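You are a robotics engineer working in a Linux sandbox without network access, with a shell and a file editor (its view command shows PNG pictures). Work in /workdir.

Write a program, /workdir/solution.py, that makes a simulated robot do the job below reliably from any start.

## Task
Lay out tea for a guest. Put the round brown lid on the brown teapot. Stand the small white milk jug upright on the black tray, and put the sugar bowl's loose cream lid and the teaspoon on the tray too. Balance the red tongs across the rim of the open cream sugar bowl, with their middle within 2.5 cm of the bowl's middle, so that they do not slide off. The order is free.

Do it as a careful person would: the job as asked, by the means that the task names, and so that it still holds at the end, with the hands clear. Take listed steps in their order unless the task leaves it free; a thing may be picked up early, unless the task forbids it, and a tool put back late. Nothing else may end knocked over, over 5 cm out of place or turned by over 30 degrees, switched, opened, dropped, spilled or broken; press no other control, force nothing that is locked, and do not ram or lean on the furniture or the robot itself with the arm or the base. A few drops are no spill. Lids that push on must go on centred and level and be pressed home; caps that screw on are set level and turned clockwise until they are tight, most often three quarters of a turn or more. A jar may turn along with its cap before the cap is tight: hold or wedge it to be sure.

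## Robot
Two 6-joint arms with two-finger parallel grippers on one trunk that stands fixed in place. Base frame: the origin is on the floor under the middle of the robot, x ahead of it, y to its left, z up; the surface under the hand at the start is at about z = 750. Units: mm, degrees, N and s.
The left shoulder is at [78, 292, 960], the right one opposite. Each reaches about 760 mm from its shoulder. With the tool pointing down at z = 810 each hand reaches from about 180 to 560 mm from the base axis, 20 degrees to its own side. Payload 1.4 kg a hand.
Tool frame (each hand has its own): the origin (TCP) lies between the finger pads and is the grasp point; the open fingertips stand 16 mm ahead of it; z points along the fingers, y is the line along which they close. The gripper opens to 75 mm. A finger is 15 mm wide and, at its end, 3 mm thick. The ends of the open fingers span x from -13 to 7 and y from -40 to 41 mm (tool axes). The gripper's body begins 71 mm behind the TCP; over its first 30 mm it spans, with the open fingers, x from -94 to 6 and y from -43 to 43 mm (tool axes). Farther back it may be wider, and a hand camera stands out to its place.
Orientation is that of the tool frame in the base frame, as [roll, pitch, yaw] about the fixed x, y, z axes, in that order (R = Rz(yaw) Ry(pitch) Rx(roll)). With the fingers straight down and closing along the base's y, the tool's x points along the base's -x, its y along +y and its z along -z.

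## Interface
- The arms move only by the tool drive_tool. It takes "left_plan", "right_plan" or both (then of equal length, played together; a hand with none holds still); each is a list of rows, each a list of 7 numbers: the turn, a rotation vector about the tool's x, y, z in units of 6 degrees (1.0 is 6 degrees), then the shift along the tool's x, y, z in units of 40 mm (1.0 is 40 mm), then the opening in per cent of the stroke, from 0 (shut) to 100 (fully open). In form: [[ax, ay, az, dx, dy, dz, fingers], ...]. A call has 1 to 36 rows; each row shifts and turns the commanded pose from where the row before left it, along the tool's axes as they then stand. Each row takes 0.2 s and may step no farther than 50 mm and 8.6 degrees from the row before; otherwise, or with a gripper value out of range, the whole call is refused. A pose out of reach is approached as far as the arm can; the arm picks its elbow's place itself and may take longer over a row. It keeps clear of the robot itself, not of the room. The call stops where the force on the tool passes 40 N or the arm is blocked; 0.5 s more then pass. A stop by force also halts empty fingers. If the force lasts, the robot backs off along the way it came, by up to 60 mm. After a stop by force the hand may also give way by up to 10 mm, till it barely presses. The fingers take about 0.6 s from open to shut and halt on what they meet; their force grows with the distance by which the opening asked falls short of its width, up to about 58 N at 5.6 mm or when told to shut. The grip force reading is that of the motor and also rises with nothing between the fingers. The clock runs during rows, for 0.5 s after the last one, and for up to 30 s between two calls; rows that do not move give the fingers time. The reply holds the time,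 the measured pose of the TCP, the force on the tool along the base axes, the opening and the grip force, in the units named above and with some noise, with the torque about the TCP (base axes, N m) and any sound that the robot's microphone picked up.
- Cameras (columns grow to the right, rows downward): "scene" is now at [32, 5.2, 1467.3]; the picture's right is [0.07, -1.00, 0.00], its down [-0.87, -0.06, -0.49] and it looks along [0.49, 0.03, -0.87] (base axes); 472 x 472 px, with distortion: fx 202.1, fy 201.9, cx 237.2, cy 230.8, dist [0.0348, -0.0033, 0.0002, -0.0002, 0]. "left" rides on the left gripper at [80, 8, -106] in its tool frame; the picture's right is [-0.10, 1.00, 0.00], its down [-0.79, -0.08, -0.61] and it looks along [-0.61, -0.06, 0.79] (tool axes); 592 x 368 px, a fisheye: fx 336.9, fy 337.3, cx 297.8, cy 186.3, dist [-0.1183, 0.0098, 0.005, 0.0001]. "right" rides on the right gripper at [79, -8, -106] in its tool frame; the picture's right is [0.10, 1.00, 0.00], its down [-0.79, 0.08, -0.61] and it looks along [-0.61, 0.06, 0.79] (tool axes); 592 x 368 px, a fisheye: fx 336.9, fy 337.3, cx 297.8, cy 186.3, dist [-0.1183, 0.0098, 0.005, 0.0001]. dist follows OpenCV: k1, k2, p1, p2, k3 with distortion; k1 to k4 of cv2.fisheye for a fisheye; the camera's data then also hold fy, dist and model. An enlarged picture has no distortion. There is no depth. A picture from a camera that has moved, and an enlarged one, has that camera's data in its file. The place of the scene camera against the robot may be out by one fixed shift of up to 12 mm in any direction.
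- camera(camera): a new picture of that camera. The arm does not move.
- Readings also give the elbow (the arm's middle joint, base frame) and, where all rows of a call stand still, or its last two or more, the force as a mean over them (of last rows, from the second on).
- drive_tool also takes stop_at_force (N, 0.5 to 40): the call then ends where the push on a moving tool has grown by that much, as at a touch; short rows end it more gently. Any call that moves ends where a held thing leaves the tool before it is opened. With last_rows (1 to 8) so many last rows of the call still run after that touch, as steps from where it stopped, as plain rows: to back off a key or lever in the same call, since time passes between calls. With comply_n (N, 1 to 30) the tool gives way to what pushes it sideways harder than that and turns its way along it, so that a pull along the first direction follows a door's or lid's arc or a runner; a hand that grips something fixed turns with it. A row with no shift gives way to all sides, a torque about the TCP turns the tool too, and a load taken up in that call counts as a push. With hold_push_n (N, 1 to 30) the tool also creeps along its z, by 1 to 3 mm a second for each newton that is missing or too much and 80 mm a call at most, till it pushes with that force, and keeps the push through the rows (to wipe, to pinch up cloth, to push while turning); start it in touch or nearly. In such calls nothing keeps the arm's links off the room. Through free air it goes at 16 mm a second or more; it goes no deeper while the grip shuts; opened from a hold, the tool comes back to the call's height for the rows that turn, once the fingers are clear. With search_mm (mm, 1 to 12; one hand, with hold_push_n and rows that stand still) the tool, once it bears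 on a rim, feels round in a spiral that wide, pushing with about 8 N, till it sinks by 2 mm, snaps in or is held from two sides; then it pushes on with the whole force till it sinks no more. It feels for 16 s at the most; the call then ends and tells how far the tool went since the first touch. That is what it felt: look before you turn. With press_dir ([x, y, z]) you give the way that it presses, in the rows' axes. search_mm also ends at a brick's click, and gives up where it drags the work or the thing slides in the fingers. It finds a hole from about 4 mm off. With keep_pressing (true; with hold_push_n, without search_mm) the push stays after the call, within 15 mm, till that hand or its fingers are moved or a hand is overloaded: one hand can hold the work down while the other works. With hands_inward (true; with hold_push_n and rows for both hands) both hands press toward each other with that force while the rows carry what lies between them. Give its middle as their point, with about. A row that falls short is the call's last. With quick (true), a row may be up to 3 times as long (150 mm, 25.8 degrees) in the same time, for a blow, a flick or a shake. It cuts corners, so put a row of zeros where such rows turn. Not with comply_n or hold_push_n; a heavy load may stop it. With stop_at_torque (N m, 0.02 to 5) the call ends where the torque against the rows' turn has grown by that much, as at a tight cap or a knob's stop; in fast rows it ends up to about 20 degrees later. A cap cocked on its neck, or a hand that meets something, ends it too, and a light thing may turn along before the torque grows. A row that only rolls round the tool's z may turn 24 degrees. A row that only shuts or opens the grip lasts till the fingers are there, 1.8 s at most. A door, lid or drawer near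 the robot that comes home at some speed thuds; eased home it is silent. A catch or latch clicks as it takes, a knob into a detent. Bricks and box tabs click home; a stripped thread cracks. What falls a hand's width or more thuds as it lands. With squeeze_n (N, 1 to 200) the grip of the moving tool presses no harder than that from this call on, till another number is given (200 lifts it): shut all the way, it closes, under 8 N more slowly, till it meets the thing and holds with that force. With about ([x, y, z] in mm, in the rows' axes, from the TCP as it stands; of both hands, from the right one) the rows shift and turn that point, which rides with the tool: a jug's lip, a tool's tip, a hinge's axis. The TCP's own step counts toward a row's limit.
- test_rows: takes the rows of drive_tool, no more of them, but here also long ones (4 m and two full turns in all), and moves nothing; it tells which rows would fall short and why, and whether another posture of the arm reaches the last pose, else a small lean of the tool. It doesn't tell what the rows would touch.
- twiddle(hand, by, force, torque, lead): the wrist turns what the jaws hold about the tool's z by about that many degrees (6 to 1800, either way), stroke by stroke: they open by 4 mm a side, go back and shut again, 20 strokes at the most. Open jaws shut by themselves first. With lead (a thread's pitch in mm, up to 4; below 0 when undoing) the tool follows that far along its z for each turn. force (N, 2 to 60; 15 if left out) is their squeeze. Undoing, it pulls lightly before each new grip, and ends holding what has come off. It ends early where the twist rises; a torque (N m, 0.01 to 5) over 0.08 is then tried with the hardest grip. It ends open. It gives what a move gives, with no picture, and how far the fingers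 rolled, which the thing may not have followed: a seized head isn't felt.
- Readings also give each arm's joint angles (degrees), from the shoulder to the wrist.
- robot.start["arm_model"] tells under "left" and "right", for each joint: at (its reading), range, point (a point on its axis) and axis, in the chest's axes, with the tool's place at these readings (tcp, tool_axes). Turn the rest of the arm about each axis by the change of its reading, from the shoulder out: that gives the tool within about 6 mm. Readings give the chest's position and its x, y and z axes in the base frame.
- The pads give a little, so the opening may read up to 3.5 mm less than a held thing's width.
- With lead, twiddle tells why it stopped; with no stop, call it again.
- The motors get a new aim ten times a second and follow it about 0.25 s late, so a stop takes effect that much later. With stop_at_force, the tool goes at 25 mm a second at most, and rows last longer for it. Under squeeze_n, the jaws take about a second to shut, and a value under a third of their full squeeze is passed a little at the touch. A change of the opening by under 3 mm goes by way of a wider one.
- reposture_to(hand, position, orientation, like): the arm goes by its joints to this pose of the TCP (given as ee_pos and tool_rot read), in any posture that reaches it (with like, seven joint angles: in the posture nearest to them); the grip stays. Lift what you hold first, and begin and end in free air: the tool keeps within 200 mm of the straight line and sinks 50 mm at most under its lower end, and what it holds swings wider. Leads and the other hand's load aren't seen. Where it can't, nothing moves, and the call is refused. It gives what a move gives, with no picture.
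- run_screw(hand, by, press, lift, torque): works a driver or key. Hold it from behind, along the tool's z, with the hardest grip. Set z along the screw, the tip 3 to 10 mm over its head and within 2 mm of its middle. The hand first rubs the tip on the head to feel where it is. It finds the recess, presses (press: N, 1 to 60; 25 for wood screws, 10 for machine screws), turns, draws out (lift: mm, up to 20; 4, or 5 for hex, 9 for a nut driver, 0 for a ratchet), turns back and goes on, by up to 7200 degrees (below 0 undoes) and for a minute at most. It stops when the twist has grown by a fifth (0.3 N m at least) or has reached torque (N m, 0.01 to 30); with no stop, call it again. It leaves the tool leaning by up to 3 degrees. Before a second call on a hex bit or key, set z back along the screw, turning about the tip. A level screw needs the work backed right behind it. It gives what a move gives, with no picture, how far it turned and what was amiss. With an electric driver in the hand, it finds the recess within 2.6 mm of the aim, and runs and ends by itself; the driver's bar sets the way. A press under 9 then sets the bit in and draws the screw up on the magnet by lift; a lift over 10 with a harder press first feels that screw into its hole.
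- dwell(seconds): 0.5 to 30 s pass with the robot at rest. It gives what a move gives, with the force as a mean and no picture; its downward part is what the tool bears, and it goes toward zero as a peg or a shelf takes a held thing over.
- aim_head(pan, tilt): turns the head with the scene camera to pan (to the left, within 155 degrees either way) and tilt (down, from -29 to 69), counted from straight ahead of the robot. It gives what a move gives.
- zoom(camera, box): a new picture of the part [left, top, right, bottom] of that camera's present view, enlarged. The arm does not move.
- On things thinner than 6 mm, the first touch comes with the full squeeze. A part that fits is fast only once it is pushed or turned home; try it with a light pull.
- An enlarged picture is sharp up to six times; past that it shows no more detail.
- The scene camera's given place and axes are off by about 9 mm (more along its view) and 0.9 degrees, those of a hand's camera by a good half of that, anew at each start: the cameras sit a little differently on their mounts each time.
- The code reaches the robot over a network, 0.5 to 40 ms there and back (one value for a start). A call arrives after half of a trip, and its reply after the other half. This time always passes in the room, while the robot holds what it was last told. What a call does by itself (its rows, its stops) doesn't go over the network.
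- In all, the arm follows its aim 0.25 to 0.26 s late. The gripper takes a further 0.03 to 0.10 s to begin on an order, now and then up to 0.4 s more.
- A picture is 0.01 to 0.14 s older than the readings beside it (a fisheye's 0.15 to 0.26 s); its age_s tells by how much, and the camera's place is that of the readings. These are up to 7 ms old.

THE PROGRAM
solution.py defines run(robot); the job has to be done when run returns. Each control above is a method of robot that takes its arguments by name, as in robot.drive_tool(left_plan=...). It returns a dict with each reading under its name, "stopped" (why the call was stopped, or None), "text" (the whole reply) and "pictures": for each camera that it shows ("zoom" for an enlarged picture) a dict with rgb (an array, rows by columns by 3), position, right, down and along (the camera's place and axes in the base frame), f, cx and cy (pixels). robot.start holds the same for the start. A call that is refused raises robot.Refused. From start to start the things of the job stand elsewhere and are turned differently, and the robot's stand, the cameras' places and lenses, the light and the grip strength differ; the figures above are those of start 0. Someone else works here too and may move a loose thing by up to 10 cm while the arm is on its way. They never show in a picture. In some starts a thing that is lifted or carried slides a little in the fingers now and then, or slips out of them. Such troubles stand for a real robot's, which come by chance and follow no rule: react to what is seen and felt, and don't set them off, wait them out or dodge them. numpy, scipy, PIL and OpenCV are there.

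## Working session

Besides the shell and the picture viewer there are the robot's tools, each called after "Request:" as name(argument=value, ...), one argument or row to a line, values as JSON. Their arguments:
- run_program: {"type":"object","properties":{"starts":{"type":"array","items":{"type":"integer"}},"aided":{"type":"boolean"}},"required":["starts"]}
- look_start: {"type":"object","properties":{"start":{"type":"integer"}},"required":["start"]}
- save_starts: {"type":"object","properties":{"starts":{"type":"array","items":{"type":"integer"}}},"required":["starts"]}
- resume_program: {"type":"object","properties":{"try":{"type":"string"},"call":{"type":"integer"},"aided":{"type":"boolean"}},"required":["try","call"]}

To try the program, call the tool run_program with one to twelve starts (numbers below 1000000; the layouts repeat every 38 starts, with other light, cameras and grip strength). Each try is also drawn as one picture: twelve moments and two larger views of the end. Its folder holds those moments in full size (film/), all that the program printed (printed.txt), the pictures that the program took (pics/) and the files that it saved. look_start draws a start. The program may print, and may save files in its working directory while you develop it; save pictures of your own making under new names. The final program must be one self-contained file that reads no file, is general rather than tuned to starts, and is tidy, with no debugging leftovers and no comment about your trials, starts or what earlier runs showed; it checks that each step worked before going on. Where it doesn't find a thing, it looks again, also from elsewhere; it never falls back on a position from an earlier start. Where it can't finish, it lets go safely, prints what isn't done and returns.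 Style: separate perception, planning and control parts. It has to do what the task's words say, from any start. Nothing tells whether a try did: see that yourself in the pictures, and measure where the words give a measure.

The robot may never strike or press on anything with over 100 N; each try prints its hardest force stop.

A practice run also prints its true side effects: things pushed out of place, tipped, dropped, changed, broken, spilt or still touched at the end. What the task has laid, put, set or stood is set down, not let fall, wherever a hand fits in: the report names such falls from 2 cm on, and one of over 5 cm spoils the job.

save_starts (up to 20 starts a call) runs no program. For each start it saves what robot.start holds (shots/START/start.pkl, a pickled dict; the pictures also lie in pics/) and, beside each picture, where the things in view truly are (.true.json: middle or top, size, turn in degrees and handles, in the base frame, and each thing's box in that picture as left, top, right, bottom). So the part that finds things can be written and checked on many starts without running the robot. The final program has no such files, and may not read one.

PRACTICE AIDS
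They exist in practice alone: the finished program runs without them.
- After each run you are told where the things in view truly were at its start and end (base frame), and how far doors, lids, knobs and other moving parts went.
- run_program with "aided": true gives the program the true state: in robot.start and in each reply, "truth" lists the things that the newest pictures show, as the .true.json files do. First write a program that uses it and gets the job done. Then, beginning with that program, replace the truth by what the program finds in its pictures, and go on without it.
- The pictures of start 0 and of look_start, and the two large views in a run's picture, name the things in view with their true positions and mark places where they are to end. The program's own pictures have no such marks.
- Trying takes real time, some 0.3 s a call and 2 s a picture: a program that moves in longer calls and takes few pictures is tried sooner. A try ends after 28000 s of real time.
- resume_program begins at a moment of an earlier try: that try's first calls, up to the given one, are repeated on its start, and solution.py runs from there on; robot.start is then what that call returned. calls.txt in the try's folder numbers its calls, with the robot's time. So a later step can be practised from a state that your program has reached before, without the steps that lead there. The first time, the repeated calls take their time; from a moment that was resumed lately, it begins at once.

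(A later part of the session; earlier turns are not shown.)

```bash
cd /workdir; cat parts/g_plan.py parts/a_models.py
```

```text
# ======================================================================================
# Planning
# ======================================================================================

HOVER = 45.0
JOINT_RANGE = np.array([(-110, 110), (-88, 118), (14, 175), (-88, 88), (-88, 88), (-118, 118)], float)


@dataclass(frozen=True)
class Grip:
    """How to take a thing: the point between the pads, the opening to come with, and the width when held."""
    point: tuple
    gap: float
    held: tuple
    best_pitch: float
    across: bool = False
    skews: tuple = (0,)
    slides: tuple = (0,)


GRIPS = {
    POT_LID: Grip((0, 0, 33), 50, (12, 22), 32),
    BOWL_LID: Grip((0, 0, 30), 50, (12, 22), 25),
    JUG: Grip((0, 0, 78), 75, (52, 68), 25),
    SPOON: Grip((-4, 0, 8), 36, (1, 11), 10, True, (-20, -10, 0, 10, 20), (-45, -30, -15, 0, 8)),
    TONGS: Grip((-2, 0, 14), 60, (8, 42), 10, True, (-8, 0, 8), (-20, -10, 0, 8)),
}


def placed(points, p, R):
    return np.einsum('...ij,nj->...ni', R, points) + p[..., None, :]


def strain(hand, p, R, reserve=5.0):
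    """A cost that grows as poses near the limits of the arm, and is infinite within `reserve` mm or degrees of them."""
    joints, spare = joints_for(hand, p, R)
    margin = np.minimum(joints - JOINT_RANGE[:, 0], JOINT_RANGE[:, 1] - joints).min(-1)
    cost = 3 * ramp(spare, 22, 4) + 3 * ramp(margin, 18, 6) + (joints[..., 4] / 45) ** 2 + (joints[..., 5] / 90) ** 2
    return np.where(np.minimum(spare, margin) > reserve, cost, np.inf)


def crowding(gaps):
    return np.where(gaps > 3, 12 * ramp(gaps, 24, 3) ** 2, np.inf)


def reach_costs(hand, p, R):
    """The strain of coming straight down to each pose."""
    return np.maximum(strain(hand, p, R), strain(hand, p + HOVER * UP, R))


def hand_costs(name, p, R, support, things, load=np.zeros((0, 3))):
    """The cost of the open hand's nearness to the desk and the things, with the points of its load."""
    body = hand_points(GRIPS[name].gap)
    upper = placed(body[body[:, 2] < -15], p, R)
    costs = crowding(clearance(placed(np.r_[body, load], p, R), obstacles(things, name, support)))
    costs += crowding(upper[:, body[body[:, 2] < -15, 2] < -30, 2].min(-1) - DESK)
    return costs + crowding(clearance(upper, solids_of(support, things[support]))) if support in things else costs


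def grasps(name, things):
    """All ways to take a thing as (cost, hand, tool pose), cheapest first."""
    grip, pose, found = GRIPS[name], things[name], []
    own_yaw, support = bearing(pose.R[:, 0]), support_of(name, pose.p[2])
    for hand in HANDS:
        if grip.across:
            skew, pitch, along, flip = combinations(grip.skews, np.arange(-30, 61, 5), grip.slides, (0, 180))
            yaw, costs = own_yaw + flip + skew, (skew / 12) ** 2 + (along / 20) ** 2
        else:
            swing, pitch, along, costs = combinations(np.arange(-90, 91, 10), np.arange(10, 66, 5), [0], [0])
            yaw = bearing(pose.p - SHOULDERS[hand]) + swing
        R = pointing(yaw, pitch)
        p = pose.apply(grip.point + along[:, None] * [1, 0, 0]) - R @ PAD
        costs = costs + ((pitch - grip.best_pitch) / 20) ** 2 + reach_costs(hand, p, R)
        if name == JUG:
            costs[np.abs(np.sin(np.radians(yaw - own_yaw))) > 0.8] = np.inf
        p, R, costs = (a[np.isfinite(costs)] for a in (p, R, costs))
        costs += hand_costs(name, p, R, support, things)
        if name == JUG:
            gaps = clearance(placed(hand_points(grip.held[1]), p, R), solids_of(JUG, pose, JUG_HANDLE_AND_SPOUT))
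            costs += crowding(gaps + 2) / 2
        found += [(costs[i], hand, Pose(p[i], R[i])) for i in np.flatnonzero(np.isfinite(costs))]
    return sorted(found, key=lambda item: item[0])


def gripped(name, tool, pose):
    """Where a thing sits in the tool's axes once the fingers have centred it and turned a long one along them."""
    if GRIPS[name].across:
        pad, spin = tool.apply(PAD), yawed(wrap(2 * (bearing(tool.R[:, 1]) - 90 - bearing(pose.R[:, 0]))) / 2)
        pose = Pose(pad + spin @ (pose.p - pad), spin @ pose.R)
    held = tool.inverse() @ pose
    return held.shifted(vec(0, -held.apply(GRIPS[name].point)[1], 0))


def moved_along(grasp, name, old, new):
    """The same grasp for a thing that is at `new` instead of `old`."""
    point, spin = GRIPS[name].point, yawed(bearing(new.R[:, 0]) - bearing(old.R[:, 0]))
    return Pose(new.apply(point) + spin @ (grasp.p - old.apply(point)), spin @ grasp.R)


@dataclass
class Seats:
    """Places where a point of a thing may be set down, and what each costs."""
    places: np.ndarray
    costs: np.ndarray
    point: np.ndarray = field(default_factory=lambda: np.zeros(3))


GOALS = {POT_LID: TEAPOT, BOWL_LID: TRAY, SPOON: TRAY, JUG: TRAY, TONGS: BOWL}
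TRAY_PLACES = {JUG: vec(25, -90, 0), BOWL_LID: vec(-30, 110, 0), SPOON: vec(0, 15, 0)}
HANDY_PLACE = vec(420, 0, DESK)


def final_seats(name, things):
    goal = things[GOALS[name]]
    if name == POT_LID:
        return Seats(lid_on(goal).p[None], np.zeros(1))
    if name == TONGS:
        return Seats(goal.p[None] + TONGS_SEAT * UP, np.zeros(1), TONGS_MIDDLE)
    places = goal.apply(block(np.arange(-120, 121, 20), np.arange(-72, 73, 18), [TRAY_FLOOR - DESK]))
    return Seats(places, (span(places - goal.p - TRAY_PLACES[name]) / 90) ** 2)


def handy_seats(bare):
    """Places on the bare desk, best where both hands reach with ease."""
    return Seats(bare, (span(bare - HANDY_PLACE) / 70) ** 2)


def placings(name, hand, held, seats, things):
    """Ways to set down a thing that sits at `held` in the tool's axes, as (cost, its pose), cheapest first."""
    places, upright = seats.places, held.R.T
    swings = np.arange(-90, 91, 10.0 if len(places) == 1 else 22.5)
    yaws = bearing(places - SHOULDERS[hand])[:, None] + swings - bearing(upright[:, 1]) + 90
    R = Rotation.from_euler('z', yaws.reshape(-1, 1), degrees=True).as_matrix() @ upright
    p = np.repeat(places, len(swings), 0) - R @ held.apply(seats.point)
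    costs = np.repeat(seats.costs, len(swings)) + reach_costs(hand, p, R)
    order = np.argsort(costs)[:min(250, np.isfinite(costs).sum())]
    p, R, costs = p[order], R[order], costs[order]
    costs += hand_costs(name, p, R, support_of(name, places[0, 2]), things, held.apply(underside(name)))
    return [(costs[i], Pose(p[i], R[i]) @ held) for i in np.argsort(costs) if np.isfinite(costs[i])]


def sweep(hand, start, goal, bulge, count):
    """Poses from start to goal round the shoulder, bulging outward by so many mm; the wrist stays unwound."""
    ends = []
    for pose in (start, goal):
        arm, yaw = pose.p - SHOULDERS[hand], bearing(pose.R[:, 1]) - 90
        ends.append(np.r_[bearing(arm), span(arm), pose.p[2], wrap(yaw - bearing(arm))])
    share = np.linspace(0, 1, count)
    angle, radius, z, yaw = (ends[0] + share[:, None] * (ends[1] - ends[0])).T
    p = level(SHOULDERS[hand]) + (radius + bulge * np.sin(np.pi * share))[:, None] * heading(angle) + z[:, None] * UP
    first, last = (yawed(-end[0] - end[3]) @ pose.R for end, pose in zip(ends, (start, goal)))
    tilts = Rotation.from_rotvec(share[:, None] * rotvec_of(last @ first.T), degrees=True).as_matrix() @ first
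    return p, Rotation.from_euler('z', (angle + yaw)[:, None], degrees=True).as_matrix() @ tilts


def route(hand, start, goal, body, solids, margin):
    """The lowest way between two poses that keeps `margin` above everything: (cost, poses), or None."""
    best = None
    for bulge in (0, -50, 50, -110, -180):
        p, R = sweep(hand, start, goal, bulge, 25)
        beside, above = beside_and_above(placed(body, p, R), solids)
        leeway = np.minimum(span(p - start.p), span(p - goal.p))[:, None, None] / 2 + 4
        lift = np.where(beside < np.minimum(margin, leeway), margin - above, 0).max((1, 2)).clip(0)
        run = np.r_[0, np.cumsum(span(np.diff(p, axis=0)) + 2)]
        lift = (lift - np.maximum(np.abs(run - run[:, None]) - 15, 0)).max(1)
        p = p + lift[:, None] * UP
        cost = (run[-1] + np.trapezoid(lift, run) / 15) / 250
        new = slice(int(lift[0] < 10), None)
        if np.isfinite(strain(hand, p[new], R[new], 1.0)).all() and (best is None or cost < best[0]):
            best = cost, [Pose(*pose) for pose in zip(p, R)] + [goal]
    return best


@dataclass
class Move:
    """Take a thing with one hand at `grasp` and set it down on one of the seats."""
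    cost: float
    name: str
    hand: str
    grasp: Pose
    seats: Seats
    goal: Pose
    final: bool = True


LIFT = 28.0


def plan_carry(name, hand, start, held, seats, things):
    """The cheapest way to bring a held thing over a seat: (cost, the thing's pose there, tool poses), or None."""
    body = np.r_[hand_points(GRIPS[name].held[1]), held.apply(underside(name))]
    for cost, goal in placings(name, hand, held, seats, things)[:4]:
        if way := route(hand, start, (goal @ held.inverse()).shifted(LIFT * UP), body, obstacles(things, name), 20):
            return cost + way[0], goal, way[1]
    return None


def plan_move(name, seats, things, failed):
    """The cheapest move of a thing to one of the seats, or None; grasps like those of failed moves cost more."""
    def with_failures(cost, hand, grasp):
        return cost + 3 * sum(move.name == name and move.grasp.angle_to(grasp) < 12 for move in failed), hand, grasp

    best, tried = None, set()
    for cost, hand, grasp in sorted((with_failures(*item) for item in grasps(name, things)), key=lambda item: item[0]):
        held = gripped(name, grasp, things[name])
        kind = (hand, round(grasp.R[2, 2], 2)) + (() if name in LIDS else (round(held.R[1, 0] * 2), held.R[0, 0] > 0))
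        if best and cost + 1.5 > best.cost:
            break
        if kind not in tried and (carry := plan_carry(name, hand, grasp.shifted(LIFT * UP), held, seats, things)):
            if not best or cost + carry[0] < best.cost:
                best = Move(cost + carry[0], name, hand, grasp, seats, carry[1])
        tried.add(kind)
    return best


def choose_move(todo, things, bare, failed):
    """The first easy move, or else the easiest; a thing that can't well go straight to its goal is first put handy."""
    moves = []
    for name in todo:
        if move := plan_move(name, final_seats(name, things), things, failed):
            moves.append(move)
            if move.cost < 9:
                return move
    for name in todo:
        if move := len(bare) and plan_move(name, handy_seats(bare), things, failed):
            if then := plan_move(name, final_seats(name, things), {**things, name: move.goal}, failed):
                moves.append(replace(move, cost=max(move.cost, then.cost) + 3, final=False))
    return min(moves, key=lambda move: move.cost, default=None)


def is_done(name, things):
    """Whether a thing is where the job wants it."""
    if name not in things or GOALS[name] not in things:
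        return False
    pose, goal = things[name], things[GOALS[name]]
    if GOALS[name] == TRAY:
        return on_tray(goal, pose.apply(underside(name) * (0.8 if name == SPOON else 0.6)))
    middle = pose.apply(TONGS_MIDDLE) if name == TONGS else pose.p
    return bool(support_of(name, pose.p[2])) and span(middle - goal.p) < 16


def first_look_pose(name, hand, grasp, things):
    """A pose over a grasp from which to check the thing; a little farther back where there is room, to see more."""
    over = grasp.shifted((HOVER + 10 * (name == JUG)) * UP)
    back = over.shifted(-30 * ramp(grasp.R[2, 0], -0.3, -0.6) * unit(level(grasp.R[:, 2])))
    room = clearance(back.apply(hand_points(GRIPS[name].gap)), obstacles(things)) > 22
    return back if room and np.isfinite(strain(hand, back.p, back.R)) else over


def look_pose(hand, mount, style, things):
    """The pose of a style (pitch, swing, height) from which a hand's camera has most rims in clear view."""
    pitch, swing, z = style
    rims = np.array([rim_centre(name, pose) for name, pose in things.items()])
    best = None
    for angle in np.arange(-45, 56, 5.0) * (1 if hand == 'right' else -1):
        for radius in range(300, 561, 20):
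            pose = Pose(level(SHOULDERS[hand]) + radius * heading(angle) + z * UP, pointing(angle + swing, pitch))
            seen = (pose @ mount).local(rims)
            distance = np.linalg.norm(seen, axis=1)
            u, v = np.degrees(np.arctan2(seen[:, :2].T, seen[:, 2]))
            clear = np.maximum(ramp(v, 2, -6), ramp(np.abs(u), 14, 6) * ramp(v, 20, 12))
            score = (clear * ramp(v, -32, -22) * ramp(np.abs(u), 52, 40) * ramp(distance, 600, 300)).sum()
            score -= 0.2 * strain(hand, pose.p, pose.R)
            if best is None or score > best[0]:
                best = score, pose
    return best[1]


# ======================================================================================
# Models of the things and of the gripper
# ======================================================================================

TEAPOT, POT_LID, JUG, BOWL_LID, BOWL, TONGS, SPOON, TRAY = (
    'teapot', 'teapot lid', 'milk jug', 'sugar bowl lid', 'sugar bowl', 'tongs', 'teaspoon', 'tray')
LIDS = (POT_LID, BOWL_LID)
TRAY_HALF = vec(161, 112)
TRAY_FLOOR, TRAY_RIM = DESK + 5, DESK + 22
TONGS_MIDDLE = vec(1, 4, 0)
# How high the teapot bears its lid, and the sugar bowl the tongs.
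POT_LID_SEAT, TONGS_SEAT = 84.0, 59.0


@dataclass(frozen=True)
class Ring:
    """The outer (side 1) or inner (side -1) outline of a ring-shaped bead; `layer` is higher inside it."""
    radius: float
    tube: float
    height: float
    side: int = 1
    layer: str = 'light'


RIMS = {
    POT_LID: (Ring(33.9, 2.5, 7.8, 1, 'red'),),
    BOWL_LID: (Ring(36.8, 2.3, 7.9),),
    TEAPOT: (Ring(33.7, 1.4, 89.3, -1, 'dark'),),
    BOWL: (Ring(37.2, 1.7, 63.3, -1, 'dark'), Ring(37.0, 1.7, 63.3)),
    JUG: (Ring(29.8, 1.4, 98.6, -1, 'dark'), Ring(29.3, 1.4, 98.6)),
}
# The lids' knobs, the teapot lid's skirt and the jug's foot.
BEADS = {
    POT_LID: (Ring(3.3, 6.0, 34.0), Ring(29.6, 1.0, 0.3)),
    BOWL_LID: (Ring(3.8, 5.7, 30.3),),
    JUG: (Ring(28.0, 3.0, 3.0),),
}
# Heights and radii of each round thing's flank.
FLANKS = {
    POT_LID: ((10.5, 13, 16, 18.5, 20), (34.6, 29.7, 23.4, 15, 7)),
    BOWL_LID: ((10, 12, 14, 16, 17), (38, 32, 24, 15, 7)),
    TEAPOT: ((5, 15, 27, 39, 51, 63, 73, 81, 85), (41.9, 48.3, 55.1, 58.3, 58.3, 55.4, 52, 47.3, 42.5)),
    BOWL: ((8, 18, 28, 38, 48, 59), (35, 41.2, 44.4, 43.9, 41.4, 39.3)),
    JUG: ((8, 20, 32, 44, 56, 68, 80, 94), (31.5, 35, 37.5, 36.8, 34.2, 31.3, 29.6, 30)),
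}


def lies_flat(pose):
    return pose.R[2, 2] > 0.997


def rim_centre(name, pose):
    return pose.apply(RIMS[name][0].height * UP)


def lid_on(teapot):
    return standing(*teapot.apply(POT_LID_SEAT * UP))


def on_tray(tray, points, margin=0.0):
    return bool(np.all(np.abs(tray.local(points)[..., :2]) < TRAY_HALF - 4 - margin))


def support_of(name, z):
    """The thing that bears another whose foot is at height z; None for the desk or the tray."""
    return {POT_LID: TEAPOT, TONGS: BOWL}.get(name) if z > DESK + 30 else None


# ---- Room taken up by the things ----

def post(radius, top):
    return (0, 0, 0, 0, radius, top)


# Each thing as upright solids: the ends (x, y) of a stroke, its radius and its top, in the thing's frame.
SHAPES = {
    TEAPOT: [post(59, 68), post(53, 81), post(47, 89), post(37, 94), (55, 0, 98, 0, 8, 89), (-55, 0, -101, 0, 11, 95)],
    POT_LID: [post(36.5, 12), post(26, 19), post(10, 40)],
    BOWL_LID: [post(39.5, 12), post(26, 16), post(10, 36)],
    JUG: [post(37.5, 55), post(33, 72), post(31, 100), (36, 0, 71, 0, 7, 89), (-28, 0, -33, 0, 7, 100)],
    BOWL: [post(44.5, 50), post(40, 65)],
    TONGS: [(-86, 0, 77, 22, 8, 30), (-86, 0, 77, -22, 8, 30)],
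    SPOON: [(-66, 0, 25, 0, 5, 13), (38, 0, 56, 0, 14, 14)],
    TRAY: [(-158, y, 158, y, 3, 22) for y in (-109, 109)] + [(x, -109, x, 109, 3, 22) for x in (-158, 158)],
}
JUG_HANDLE_AND_SPOUT = slice(3, 5)
ROBOT_BASE = np.array([(65, -460, 65, 460, 100, 905)], float)
# All the room in which a loose thing might stand.
ANYWHERE = np.array([(400, 0, 400, 0, 900, DESK + 85)])


def solids_of(name, pose, parts=slice(None)):
    shape = np.array(SHAPES[name], float)[parts]
    ends = [pose.apply(np.c_[shape[:, i:i + 2], 0 * shape[:, 0]])[:, :2] for i in (0, 2)]
    return np.c_[ends[0], ends[1], shape[:, 4], shape[:, 5] + pose.p[2]]


def obstacles(things, *left_out):
    solids = [solids_of(name, pose) for name, pose in things.items() if name not in left_out]
    return np.concatenate([ROBOT_BASE] + solids)


def beside_and_above(points, solids):
    """Level distance and height of points (..., n, 3) from each solid, as two (..., n, solids) arrays."""
    points, solids = points.astype(np.float32)[..., None], solids.astype(np.float32)
    x, y = points[..., 0, :] - solids[:, 0], points[..., 1, :] - solids[:, 1]
    dx, dy = solids[:, 2] - solids[:, 0], solids[:, 3] - solids[:, 1]
    share = np.clip((x * dx + y * dy) / (dx * dx + dy * dy + 1e-6), 0, 1)
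    return np.sqrt((x - share * dx) ** 2 + (y - share * dy) ** 2) - solids[:, 4], points[..., 2, :] - solids[:, 5]


def clearance(points, solids):
    return np.maximum(*beside_and_above(points, solids)).min((-1, -2))


def underside(name):
    """Points round the lower outline of a thing, in its own frame."""
    points = []
    for x0, y0, x1, y1, radius, _ in SHAPES[name]:
        stroke = line((x0, y0, 0), (x1, y1, 0), 1 + int(np.hypot(x1 - x0, y1 - y0) / 18))
        points.append((stroke[:, None] + radius * ROUND[::6 if len(stroke) == 1 else 18]).reshape(-1, 3))
    return np.concatenate(points)


# The spoon's lower outline from the end of its handle to the tip of its bowl.
SPOON_KEEL = np.r_[line((-68, 0, 0), (18, 0, 8), 29), line((21, 0, 7), (45, 0, 0), 9), line((48, 0, 0), (66, 0, 6), 7)]


def spoon_at_rest(pose, tray, balance):
    """How the spoon lies on desk, tray and the tray's rim, if its weight acts at x = `balance`."""
    inward = (TRAY_HALF - np.abs(tray.local(pose.apply(SPOON_KEEL))[:, :2])).min(1)
    lift = np.select([inward > 6, inward > 0], [TRAY_FLOOR, TRAY_RIM], DESK) - SPOON_KEEL[:, 2]
    x = SPOON_KEEL[:, 0]
    back, front = x < balance, x > balance
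    slopes = (lift[front] - lift[back, None]) / (x[front] - x[back, None])
    heights = lift[back, None] + slopes * (balance - x[back, None])
    slope = slopes.flat[heights.argmax()]
    R = yawed(bearing(pose.R[:, 0])) @ turn([0, -np.degrees(np.arctan(slope)), 0])
    return Pose(vec(*pose.p[:2], heights.max() - slope * balance), R)


# ---- The gripper, in tool axes ----

FULL_GAP = 75.0
PAD = vec(0, 0, 10)
FINGER_APEXES = np.array([(5.7, -39.3, 16.0), (5.7, 39.3, 16.0)])
# Sections of a finger: z, least and greatest x, and thickness.
FINGER = vec((16, -6, 6.5, 3), (0, -21, 6.5, 7.5), (-20, -40, 6.5, 13), (-40, -68, 6.5, 19), (-62, -94, 7, 26))


def finger_points(gap, sign):
    """Points along the edges of one finger, in tool axes."""
    z = np.r_[16:-63:-6.0]
    low, high, thick = (np.interp(-z, -FINGER[:, 0], FINGER[:, i]) for i in (1, 2, 3))
    return np.concatenate([np.c_[x, sign * (gap / 2 + y + 0 * z), z] for x in (low, high) for y in (0, thick)])


def hand_points(gap):
    """Points on the fingers, the gripper's body and its camera, in tool axes."""
    fingers = np.r_[finger_points(gap, -1)[::2], finger_points(gap, 1)[::2]]
    return np.r_[fingers, block(np.linspace(-94, 6, 5), np.linspace(-45, 45, 5), [-70]),
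                 block([-94, -44, 6], [-45, 45], [-100]), block([-76, -12], [-32, 32], [-135, -170]),
                 block([70, 88, 106], [-22, 0, 22], [-92, -128]), block([25, 48], [-15, 15], [-104])]
```

```bash
cd /workdir; cat parts/e_scene.py parts/e_hand.py parts/d_stencil.py
```

```text
# ---- The whole desk ----

# The height at which each thing that may stand on the tray shows best.
SEEN_AT = {JUG: 98.6, BOWL_LID: 8.0, POT_LID: 8.0, SPOON: 8.0, TONGS: 17.0}


def at_level(view, name, pose, z):
    """The pose of a thing seen at `pose` if it truly stands at height z."""
    x, y, _ = view.at_height(view.project(pose.apply(SEEN_AT[name] * UP)), z + SEEN_AT[name])[0]
    return Pose(vec(x, y, z), pose.R)


def still_at(plan, name, guess, reach=12, before=()):
    """The pose of a round thing that a plan view shows near a guess, or None."""
    seen = guess and sight_close(plan, name, guess, reach, 0.0, 0.0, before)
    return standing(*seen.pose.p) if seen and seen.support > 0.55 else None


def find_teapot(plan, known):
    """The teapot's pose and whether its lid is on it; the pose is None if it isn't found."""
    if pose := find_round(plan, TEAPOT):
        return pose, False
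    blobs = peaks(blur(plan.layer('brown'), 25), 2, 90)
    guesses = [standing(*plan.at_height(pixel, DESK + 55)[0, :2]) for pixel in blobs]
    for guess in filter(None, [known] + guesses):
        lid = lid_on(guess)
        pose = still_at(plan, POT_LID, lid, 20) or still_at(plan, TEAPOT, guess, 20, [(POT_LID, lid)])
        if pose and has_colour(plan, POT_LID, lid_on(teapot := standing(*pose.p[:2])), 8):
            return teapot, True
    return None, False


def desk_outline(plan):
    """The convex outline, in pixels, of the largest desk-coloured patch of a plan view."""
    grey = (np.abs(plan.layer('red')) < 0.12) & (np.abs(plan.layer('blue')) < 0.2)
    plain = cv2.erode((plan.valid & grey & (plan.layer('light') > -0.45)).astype(np.uint8), np.ones((7, 7)))
    patches = cv2.findContours(plain, cv2.RETR_EXTERNAL, cv2.CHAIN_APPROX_SIMPLE)[0]
    return cv2.convexHull(max(patches, key=cv2.contourArea, default=np.zeros((1, 1, 2), np.int32)))


def find_spoon(plan, things, known, doubts, least):
    """The likeliest spoon that scores at least `least`, or None.

    It lies on the desk or the tray, clear of the other things, with like ground on both sides. The place
    where it last was speaks for it; the places in `doubts`, which a close look has shown empty, against it.
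    """
    others, desk, best = obstacles(things, TRAY), desk_outline(plan), None
    found = STENCILS[SPOON].search(plan, DESK, np.arange(0, 360, 5.0), count=10)
    if known:
        found.append(STENCILS[SPOON].refine(plan, at_level(plan, SPOON, known, DESK), 20, 12))
    for pose, score in found:
        ground = [np.nan_to_num(plan.values('light', pose.apply(line((-60, y, 0), (10, y, 0), 15)))) for y in (-10, 10)]
        score -= 0.3 * min(abs(np.median(ground[0] - ground[1])), 1)
        score += 0.15 * bool(known and span(pose.p - known.p) < 25)
        score -= 0.2 * sum(span(pose.p - place) < 25 for place in doubts)
        lies = (cv2.pointPolygonTest(desk, plan.project(pose.p).tolist(), True) > 8
                or (TRAY in things and on_tray(things[TRAY], pose.p)))
        if score > least and lies and clearance(pose.apply(line((-60, 0, 0), (60, 0, 0), 13)), others) > -2:
            best, least = pose, score
    dbg('  spoon', least)
    return best


def rest_spoon(plan, pose, tray):
    """The pose of a spoon that was found as if it lay on the desk, though it may lie on the tray or over its rim."""
    found = []
    for balance in (-5.5, 25.5):
        guess = pose
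        for reach in (16, 6):
            guess, score = STENCILS[SPOON].refine(plan, spoon_at_rest(guess, tray, balance), reach, 8)
        found.append((score, guess))
    return max(found, key=lambda item: item[0])[1]


def find_tray(plan, known):
    """The likeliest tray, or None; the place where it last was speaks for it."""
    found = [(score + 0.15 * bool(known and span(pose.p - known.p) < 25), pose)
             for pose, score in STENCILS[TRAY].search(plan, DESK, np.arange(0, 180, 4.0), shrink=4)]
    score, pose = max(found, key=lambda item: item[0])
    return pose if score > 0.55 else None


def find_tongs(plan, things):
    pose, score = STENCILS[TONGS].search(plan, DESK, np.arange(0, 360, 7.5))[0]
    if score < 0.35:
        return None
    raised = at_level(plan, TONGS, pose, DESK + TONGS_SEAT)
    if BOWL in things and span(raised.p - things[BOWL].p) < 55:
        pose, score = STENCILS[TONGS].refine(plan, raised, 12, 5)
    dbg('  tongs', score)
    return pose


def read_desk(plan, known, doubts, least):
    """The poses of all things of the job that a plan view shows; `known` tells where they last were."""
    things, plain = {}, plan.without('scarlet')
    if tray := find_tray(plan, known.get(TRAY)):
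        things[TRAY] = tray
    for name in (BOWL, JUG, BOWL_LID):
        others = [pose for other, pose in things.items() if pose and other != TRAY]
        things[name] = still_at(plain, name, known.get(name)) or find_round(plain, name, others)
    things[TEAPOT], covered = find_teapot(plan, known.get(TEAPOT))
    things[POT_LID] = lid_on(things[TEAPOT]) if covered else find_round(plan, POT_LID)
    things = {name: pose for name, pose in things.items() if pose}
    for name in YAW_STENCILS.keys() & things.keys():
        things[name] = standing(*things[name].p, find_yaw(plan, name, things[name].p))
    if tongs := find_tongs(plan, things):
        things[TONGS] = tongs
    if spoon := find_spoon(plan, things, known.get(SPOON), doubts, least):
        things[SPOON] = rest_spoon(plan, spoon, tray) if tray else spoon
    for name in (SEEN_AT.keys() - {SPOON}) & things.keys():
        if tray and things[name].p[2] < TRAY_FLOOR and on_tray(tray, things[name].p):
            things[name] = at_level(plan, name, things[name], TRAY_FLOOR)
    return things


def bare_places(plan):
    """Places on the near part of the desk round which a plan view shows nothing but the desk."""
    places = block(np.arange(300, 541, 30), np.arange(-150, 301, 30), [DESK])
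    patch = np.r_[25 * ROUND[::6], 50 * ROUND[::3], 75 * ROUND[::2]] + places[:, None]
    limits = {'light': 0.6, 'red': 0.12, 'blue': 0.2}
    odd = sum(np.abs(plan.values(layer, patch)) > limit for layer, limit in limits.items())
    return places[(odd > 0).mean(1) < 0.05]


# ---- Close looks ----

def sight_tipped(view, name, place, reach):
    """A lid that may lie askew, as on the edge of the teapot's opening or on another thing."""
    guesses = [standing(*place)] + [Pose(place + 4 * UP, turn(16 * axis)) for axis in ROUND[::9]]
    return max((sight_close(view, name, guess, reach, 4.0, 4.0) for guess in guesses), key=lambda seen: seen.support)


def locate(view, name, things, reach, before=()):
    """The pose of a thing within about `reach` mm of its known place in a hand view, or None."""
    guess = things[name]
    if support_of(name, guess.p[2]) == TEAPOT:
        seen = sight_tipped(view, name, lid_on(things[TEAPOT]).p, 12)
        return seen.pose if seen.support > 0.45 else None
    if name in RIMS:
        view = view.without('scarlet')
        seen = sight_close(view, name, guess, reach, 4.0, 0.5, before)
        pose = guess.shifted(rim_centre(name, seen.pose) - rim_centre(name, guess))
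        dbg('  locate', name, seen.support, pose.p - guess.p, seen.pose.R[:2, 2])
        if name in LIDS and seen.support < 0.7:
            tipped = sight_tipped(view, name, guess.p, reach)
            dbg('  tipped', tipped.support, tipped.pose.p - guess.p, tipped.pose.R[:2, 2])
            if tipped.support > max(seen.support + 0.12, 0.55):
                return tipped.pose
        return pose if seen.support > 0.45 else None
    x, y, z = guess.p
    plan = plan_view([view], view.pose.p, (x - 130, x + 130), (y - 130, y + 130), z=z + SEEN_AT[name])
    plan.valid = cv2.erode(plan.valid.astype(np.uint8), np.ones((5, 5))) > 0
    pose, score = STENCILS[name].refine(plan, guess, reach, reach / (7 if lies_flat(guess) else 3))
    dbg('  locate', name, score, pose.p - guess.p, wrap(bearing(pose.R[:, 0]) - bearing(guess.R[:, 0])))
    return pose if score > (0.4 if name == SPOON else 0.3) else None


def lid_is_seated(view, teapot):
    """Whether a hand view shows the lid level and, across the line of sight, where it sits on the teapot."""
    lid = sight_tipped(view, POT_LID, lid_on(teapot).p, 12)
    pot = sight_close(view, TEAPOT, teapot, 10, 3.0, 0.5, [(POT_LID, lid.pose)])
    centre = rim_centre(POT_LID, lid.pose)
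    off = np.cross(centre - rim_centre(POT_LID, lid_on(pot.pose)), unit(centre - view.pose.p))
    tilt = np.degrees(np.arccos(lid.pose.R[2, 2]))
    dbg('  check lid', lid.support, tilt, pot.support, np.linalg.norm(off))
    return bool(lid.support > 0.45 and tilt < 5 and np.linalg.norm(off) < 7)


def tray_is_at(view, tray, place, before):
    """Whether the tray's sides near a place are where expected, as far as the things in `before` leave them in view."""
    brightness = blur(view.rgb.mean(2), 2)
    for outward in heading(vec(0, 90, 180, 270)):
        edge = (outward + np.linspace(-0.8, 0.8, 17)[:, None] * np.cross(UP, outward)) * [*TRAY_HALF, 0]
        probes = tray.apply(edge + vec(-20 * outward + 10 * UP, 20 * outward, 20 * outward + 20 * UP)[:, None])
        pixels = view.project(probes)
        shown = view.shows(pixels).all(0) & (span(tray.apply(edge) - place) < 150)
        for other in before:
            shown &= ~hidden_by(*other, view.pose.p, probes.reshape(-1, 3), 4.0).reshape(3, -1).any(0)
        inside, *outside = sample(brightness, pixels)[:, shown]
        dbg('  tray', shown.sum(), np.sum(np.max(outside, 0) > 1.5 * inside + 8))
        if shown.sum() > 4 and np.mean(np.max(outside, 0) > 1.5 * inside + 8) < 0.3:
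            return False
    return True


# ---- Things in the hand; views and poses are in tool axes ----

def pivoted(held, angle):
    """A held thing's pose once it has turned between the pads."""
    R = turn([0, angle, 0])
    return Pose(PAD - R @ PAD, R) @ held


def round_in_hand(view, name, held):
    """How a round thing sits in the hand now; as before if the view doesn't tell.

    The jug's rim shows nearly edge on and says little about its tilt, so it takes more to believe that it has turned.
    """
    reach, rise, lean, caution = (6, 2.0, 0.5, 0.02) if name == JUG else (10, 5.0, 5.0, 0.005)
    sightings = {angle: sight_close(view, name, pivoted(held, angle), reach, rise, lean) for angle in range(-24, 25, 8)}
    seen = sightings[max(sightings, key=lambda angle: sightings[angle].support - caution * abs(angle))]
    dbg('  held', seen.support, seen.pose.apply(GRIPS[name].point), 'tilt', rotvec_of(seen.pose.R @ held.R.T))
    return seen.pose if seen.support > 0.45 else held


def tongs_in_hand(view, first, held):
    """How the squeezed tongs sit in the hand now, given the view and their pose from when they were grasped."""
    def red_along(view, pose):
        pixels = view.project(pose.apply(strip))
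        red = ramp(sample(view.layer('red'), pixels).max(0), 0.4, 0.75)
        return np.where(pixels[..., 1].min(0) > 0, red, np.nan)

    def slid(angle, x, z):
        return pivoted(held, angle).shifted(vec(x, 0, z))

    strip = block(np.arange(-120, 121, 1.5), np.arange(-12, 13, 2), [18]).reshape(13, -1, 3)
    red, best = red_along(first, held), np.zeros(3)
    for step in (3, 1):
        slides = best + step * block(np.arange(-12, 13), np.arange(-4, 5), np.arange(-2, 4))
        misfits = vec(*[np.nanmean((red_along(view, slid(*slide)) - red) ** 2) for slide in slides])
        best = slides[np.argmin(misfits + slides**2 @ [2e-5, 1e-4, 2e-4])]
    dbg('  held', best, misfits.min())
    return slid(*best)


# ---- The gripper in its own camera ----

def hide_gripper(view, mount, gap):
    """Mark the fingers, the gripper's body and the lens's dark corners as not valid in a hand view."""
    own = view.seen_from(mount)
    height, width = view.valid.shape
    mask = np.zeros((height, width), np.uint8)
    body = np.concatenate([line((x, -70, -62), (x, 70, -62), 9) for x in (7, -94)])
    for part in (finger_points(gap, -1), finger_points(gap, 1), body):
        cv2.fillConvexPoly(mask, cv2.convexHull(np.round(own.project(part)).astype(np.int32)), 1)
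    u, v = np.meshgrid(np.arange(width), np.arange(height))
    view.valid = (cv2.dilate(mask, np.ones((7, 7))) == 0) & (np.hypot(u - view.centre[0], v - view.centre[1]) < 315)


def find_mount(views, mount):
    """The camera's place in tool axes, from where the open fingertips show in several of its pictures."""
    brightest = np.max([view.rgb.mean(2) for view in views], 0)
    own = views[0].seen_from(mount)
    across, offsets = [], []
    for apex in FINGER_APEXES:
        corner = own.project(apex) - 36
        grid = corner + np.stack(np.meshgrid(np.arange(0, 72, 0.25), np.arange(0, 84, 0.25)), -1)
        patch = sample(brightest, grid)
        dark = patch < (np.percentile(patch, 4) + np.percentile(patch, 70)) / 2
        labels = cv2.connectedComponents(dark.astype(np.uint8))[1]
        finger = labels == np.argmax(np.bincount(labels[-1][dark[-1]], minlength=2))
        top = np.argmax(finger.any(1))
        ray = own.rays(vec(grid[top:top + 4][finger[top:top + 4]][:, 0].mean(), grid[top, 0, 1]))[0]
        across.append(np.eye(3) - np.outer(ray, ray))
        offsets.append(across[-1] @ apex)
    place = np.linalg.lstsq(np.concatenate(across), np.concatenate(offsets), rcond=None)[0]
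    miss = np.linalg.norm(np.concatenate(across) @ place - np.concatenate(offsets))
    return Pose(place, mount.R) if miss < 2.0 and np.linalg.norm(place - mount.p) < 28 else None


# ---- Other things are found by stencils: points that lie on them and points that lie beside them ----

def oval(x, along, across, z, count):
    return vec(x, 0, z) + heading(np.arange(count) * 360.0 / count) * [along, across, 0]


def both_sides(points):
    return np.r_[points, points * [1, -1, 1]]


def sides(weight, points):
    """An outline along a line of points and its mirror image."""
    return weight, both_sides(points), both_sides(unit(np.cross(UP, np.gradient(points, axis=0))))


def frame(half_x, half_y, z):
    side = np.r_[line((-half_x, half_y, z), (half_x, half_y, z), 24), line((half_x, 0, z), (half_x, half_y, z), 8),
                 line((-half_x, 0, z), (-half_x, half_y, z), 8)]
    return both_sides(side)


@dataclass(frozen=True, eq=False)
class Stencil:
    """Groups of (layer, weight, points) and outlines as (weight, points, normals), in the thing's frame."""
    groups: tuple
    outlines: tuple = ()

    def terms(self, view, pose):
        """(layer, points, weights) for a thing at a pose; its score is the sum of their weighted means."""
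        areas = [(layer, pose.apply(points), np.full((len(points), 1), weight))
                 for layer, weight, points in self.groups]
        edges = [('bold edges', pose.apply(points), weight * edge_weights(view, pose, points, normals))
                 for weight, points, normals in self.outlines]
        return areas + edges

    def score(self, view, pose, shifts, spins):
        """Scores of a pose for every shift (n, 3) and turn about the vertical (m,), as an (m, n) array."""
        return np.stack([sum(weighted_mean(view, view.layer(layer), points + shifts[:, None], weights)
                             for layer, points, weights in self.terms(view, pose.spun(spin))) for spin in spins])

    def refine(self, view, guess, reach, swing):
        """The best pose and its score within `reach` mm and `swing` degrees of a guess."""
        pose = guess
        for _ in range(3):
            steps = np.linspace(-reach, reach, 2 * int(np.clip(reach / 2, 3, 12)) + 1)
            spins = np.linspace(-swing, swing, 2 * int(np.clip(swing / 2.5, 2, 8)) + 1)
            shifts = block(steps, steps, [0])
            scores = self.score(view, pose, shifts, spins)
            i, j = np.unravel_index(scores.argmax(), scores.shape)
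            pose = pose.spun(spins[i]).shifted(shifts[j])
            reach, swing = steps[1] - steps[0], spins[1] - spins[0]
        return pose, scores.max()

    def search(self, plan, z, yaws, shrink=2, count=3):
        """The best few (pose, score) anywhere in a plan view, best first."""
        middle, half = vec(*plan.pose.p[:2], z), (250 if shrink > 2 else 120) // shrink
        size, images, maps = 2 * half + 1, {}, []
        for layer in {term[0] for term in self.terms(plan, standing(*middle))}:
            image = np.atleast_3d(plan.layer(layer)) * plan.valid[..., None]
            images[layer] = [blur(channel, 0.8 * shrink)[::shrink, ::shrink].copy() for channel in cv2.split(image)]
        for yaw in yaws:
            kernels = {layer: np.zeros((size, size, len(images[layer])), np.float32) for layer in images}
            for layer, points, weights in self.terms(plan, standing(*middle, yaw)):
                offsets = np.round((plan.project(points) - plan.project(middle)) / shrink).astype(int) + half
                np.add.at(kernels[layer], (offsets[:, 1], offsets[:, 0]), weights / len(points))
            maps.append(sum(cv2.filter2D(image, -1, kernel, borderType=cv2.BORDER_CONSTANT)
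                            for layer in images for image, kernel in zip(images[layer], cv2.split(kernels[layer]))))
        found = []
        for pixel in peaks(np.max(maps, 0), count, 14 // shrink + 5):
            yaw = yaws[np.argmax([m[int(pixel[1]), int(pixel[0])] for m in maps])]
            found.append(self.refine(plan, standing(*plan.at_height(pixel * shrink, z)[0], yaw), 14, 5))
        return sorted(found, key=lambda item: -item[1])


# The tongs' red hinge end and tips, and the ground round them and between their arms.
TONGS_RED = np.r_[both_sides(np.r_[line((-62, 7, 17), (18, 16, 17), 20), line((56, 21, 17), (78, 22, 17), 8)]),
                  line((-88, 0, 17), (-68, 0, 17), 6)]
TONGS_GROUND = np.r_[both_sides(np.r_[line((-62, 19, 17), (18, 28, 17), 10), line((30, 18, 17), (42, 19, 17), 4),
                                      line((92, 16, 17), (92, 28, 17), 3)]),
                     line((0, 0, 17), (80, 0, 17), 10), line((-102, -4, 17), (-102, 4, 17), 3)]
SPOON_HANDLE = np.r_[line((-66, 4.8, 3), (-40, 4, 5), 7), line((-36, 3.9, 5), (18, 2.2, 10), 12)]
SPOON_BOWL = oval(46, 23, 14, 11, 28)[1:13]
STENCILS = {
    TONGS: Stencil((('scarlet', 1.0, TONGS_RED), ('scarlet', -0.5, TONGS_GROUND))),
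    SPOON: Stencil((('glint', 0.2, oval(46, 5, 3, 5, 6)), ('scarlet', -1.5, oval(46, 12, 7, 5, 12))),
                   (sides(0.5, SPOON_HANDLE), sides(0.5, SPOON_BOWL), sides(-0.2, line((-96, 4, 2), (-78, 4, 2), 5)))),
    TRAY: Stencil((('black', 0.5, frame(*TRAY_HALF - 4, 14)), ('black', 0.5, frame(*TRAY_HALF - 14, 10)),
                   ('black', -0.4, frame(*TRAY_HALF + 5, 14)), ('black', -0.3, frame(*TRAY_HALF + 16, 10)))),
}

# Handles and spouts tell which way the teapot and the jug are turned.
POT_HANDLE = vec((64, 0, 82), (78, 0, 83), (91, 0, 77), (99, 0, 64), (99, 0, 50), (90, 0, 37), (76, 0, 29))
POT_SPOUT = line((-66, 0, 44), (-103, 0, 89), 7)
JUG_HANDLE = vec((38, 0, 84), (48, 0, 86), (58, 0, 83), (67, 0, 74), (71, 0, 62), (68, 0, 50), (58, 0, 39))
JUG_SPOUT = both_sides(line((-37.5, 1, 98.5), (-32, 8.5, 98.5), 5))
YAW_STENCILS = {
    TEAPOT: Stencil((('brown', 1.0, POT_HANDLE), ('brown', 1.0, POT_SPOUT),
                     ('brown', -0.4, both_sides(np.r_[POT_HANDLE[2:5], POT_SPOUT[3:]] + [0, 20, 0])))),
    JUG: Stencil((('china', 0.2, JUG_HANDLE), ('china', -0.15, both_sides(JUG_HANDLE + [0, 13, 0])),
                  ('light', 1.0, JUG_SPOUT), ('light', -1.0, line((-29, -5, 98.5), (-29, 5, 98.5), 5))),
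                 (sides(0.6, line((-37, 2, 99), (-27, 14, 99), 7)),
                  sides(-0.6, line((-29.5, 1, 99), (-29, 6, 99), 3)))),
}


def find_yaw(plan, name, place):
    yaws = np.arange(0.0, 360.0, 3.0)
    return yaws[YAW_STENCILS[name].score(plan, standing(*place), np.zeros((1, 3)), yaws).argmax()]
```

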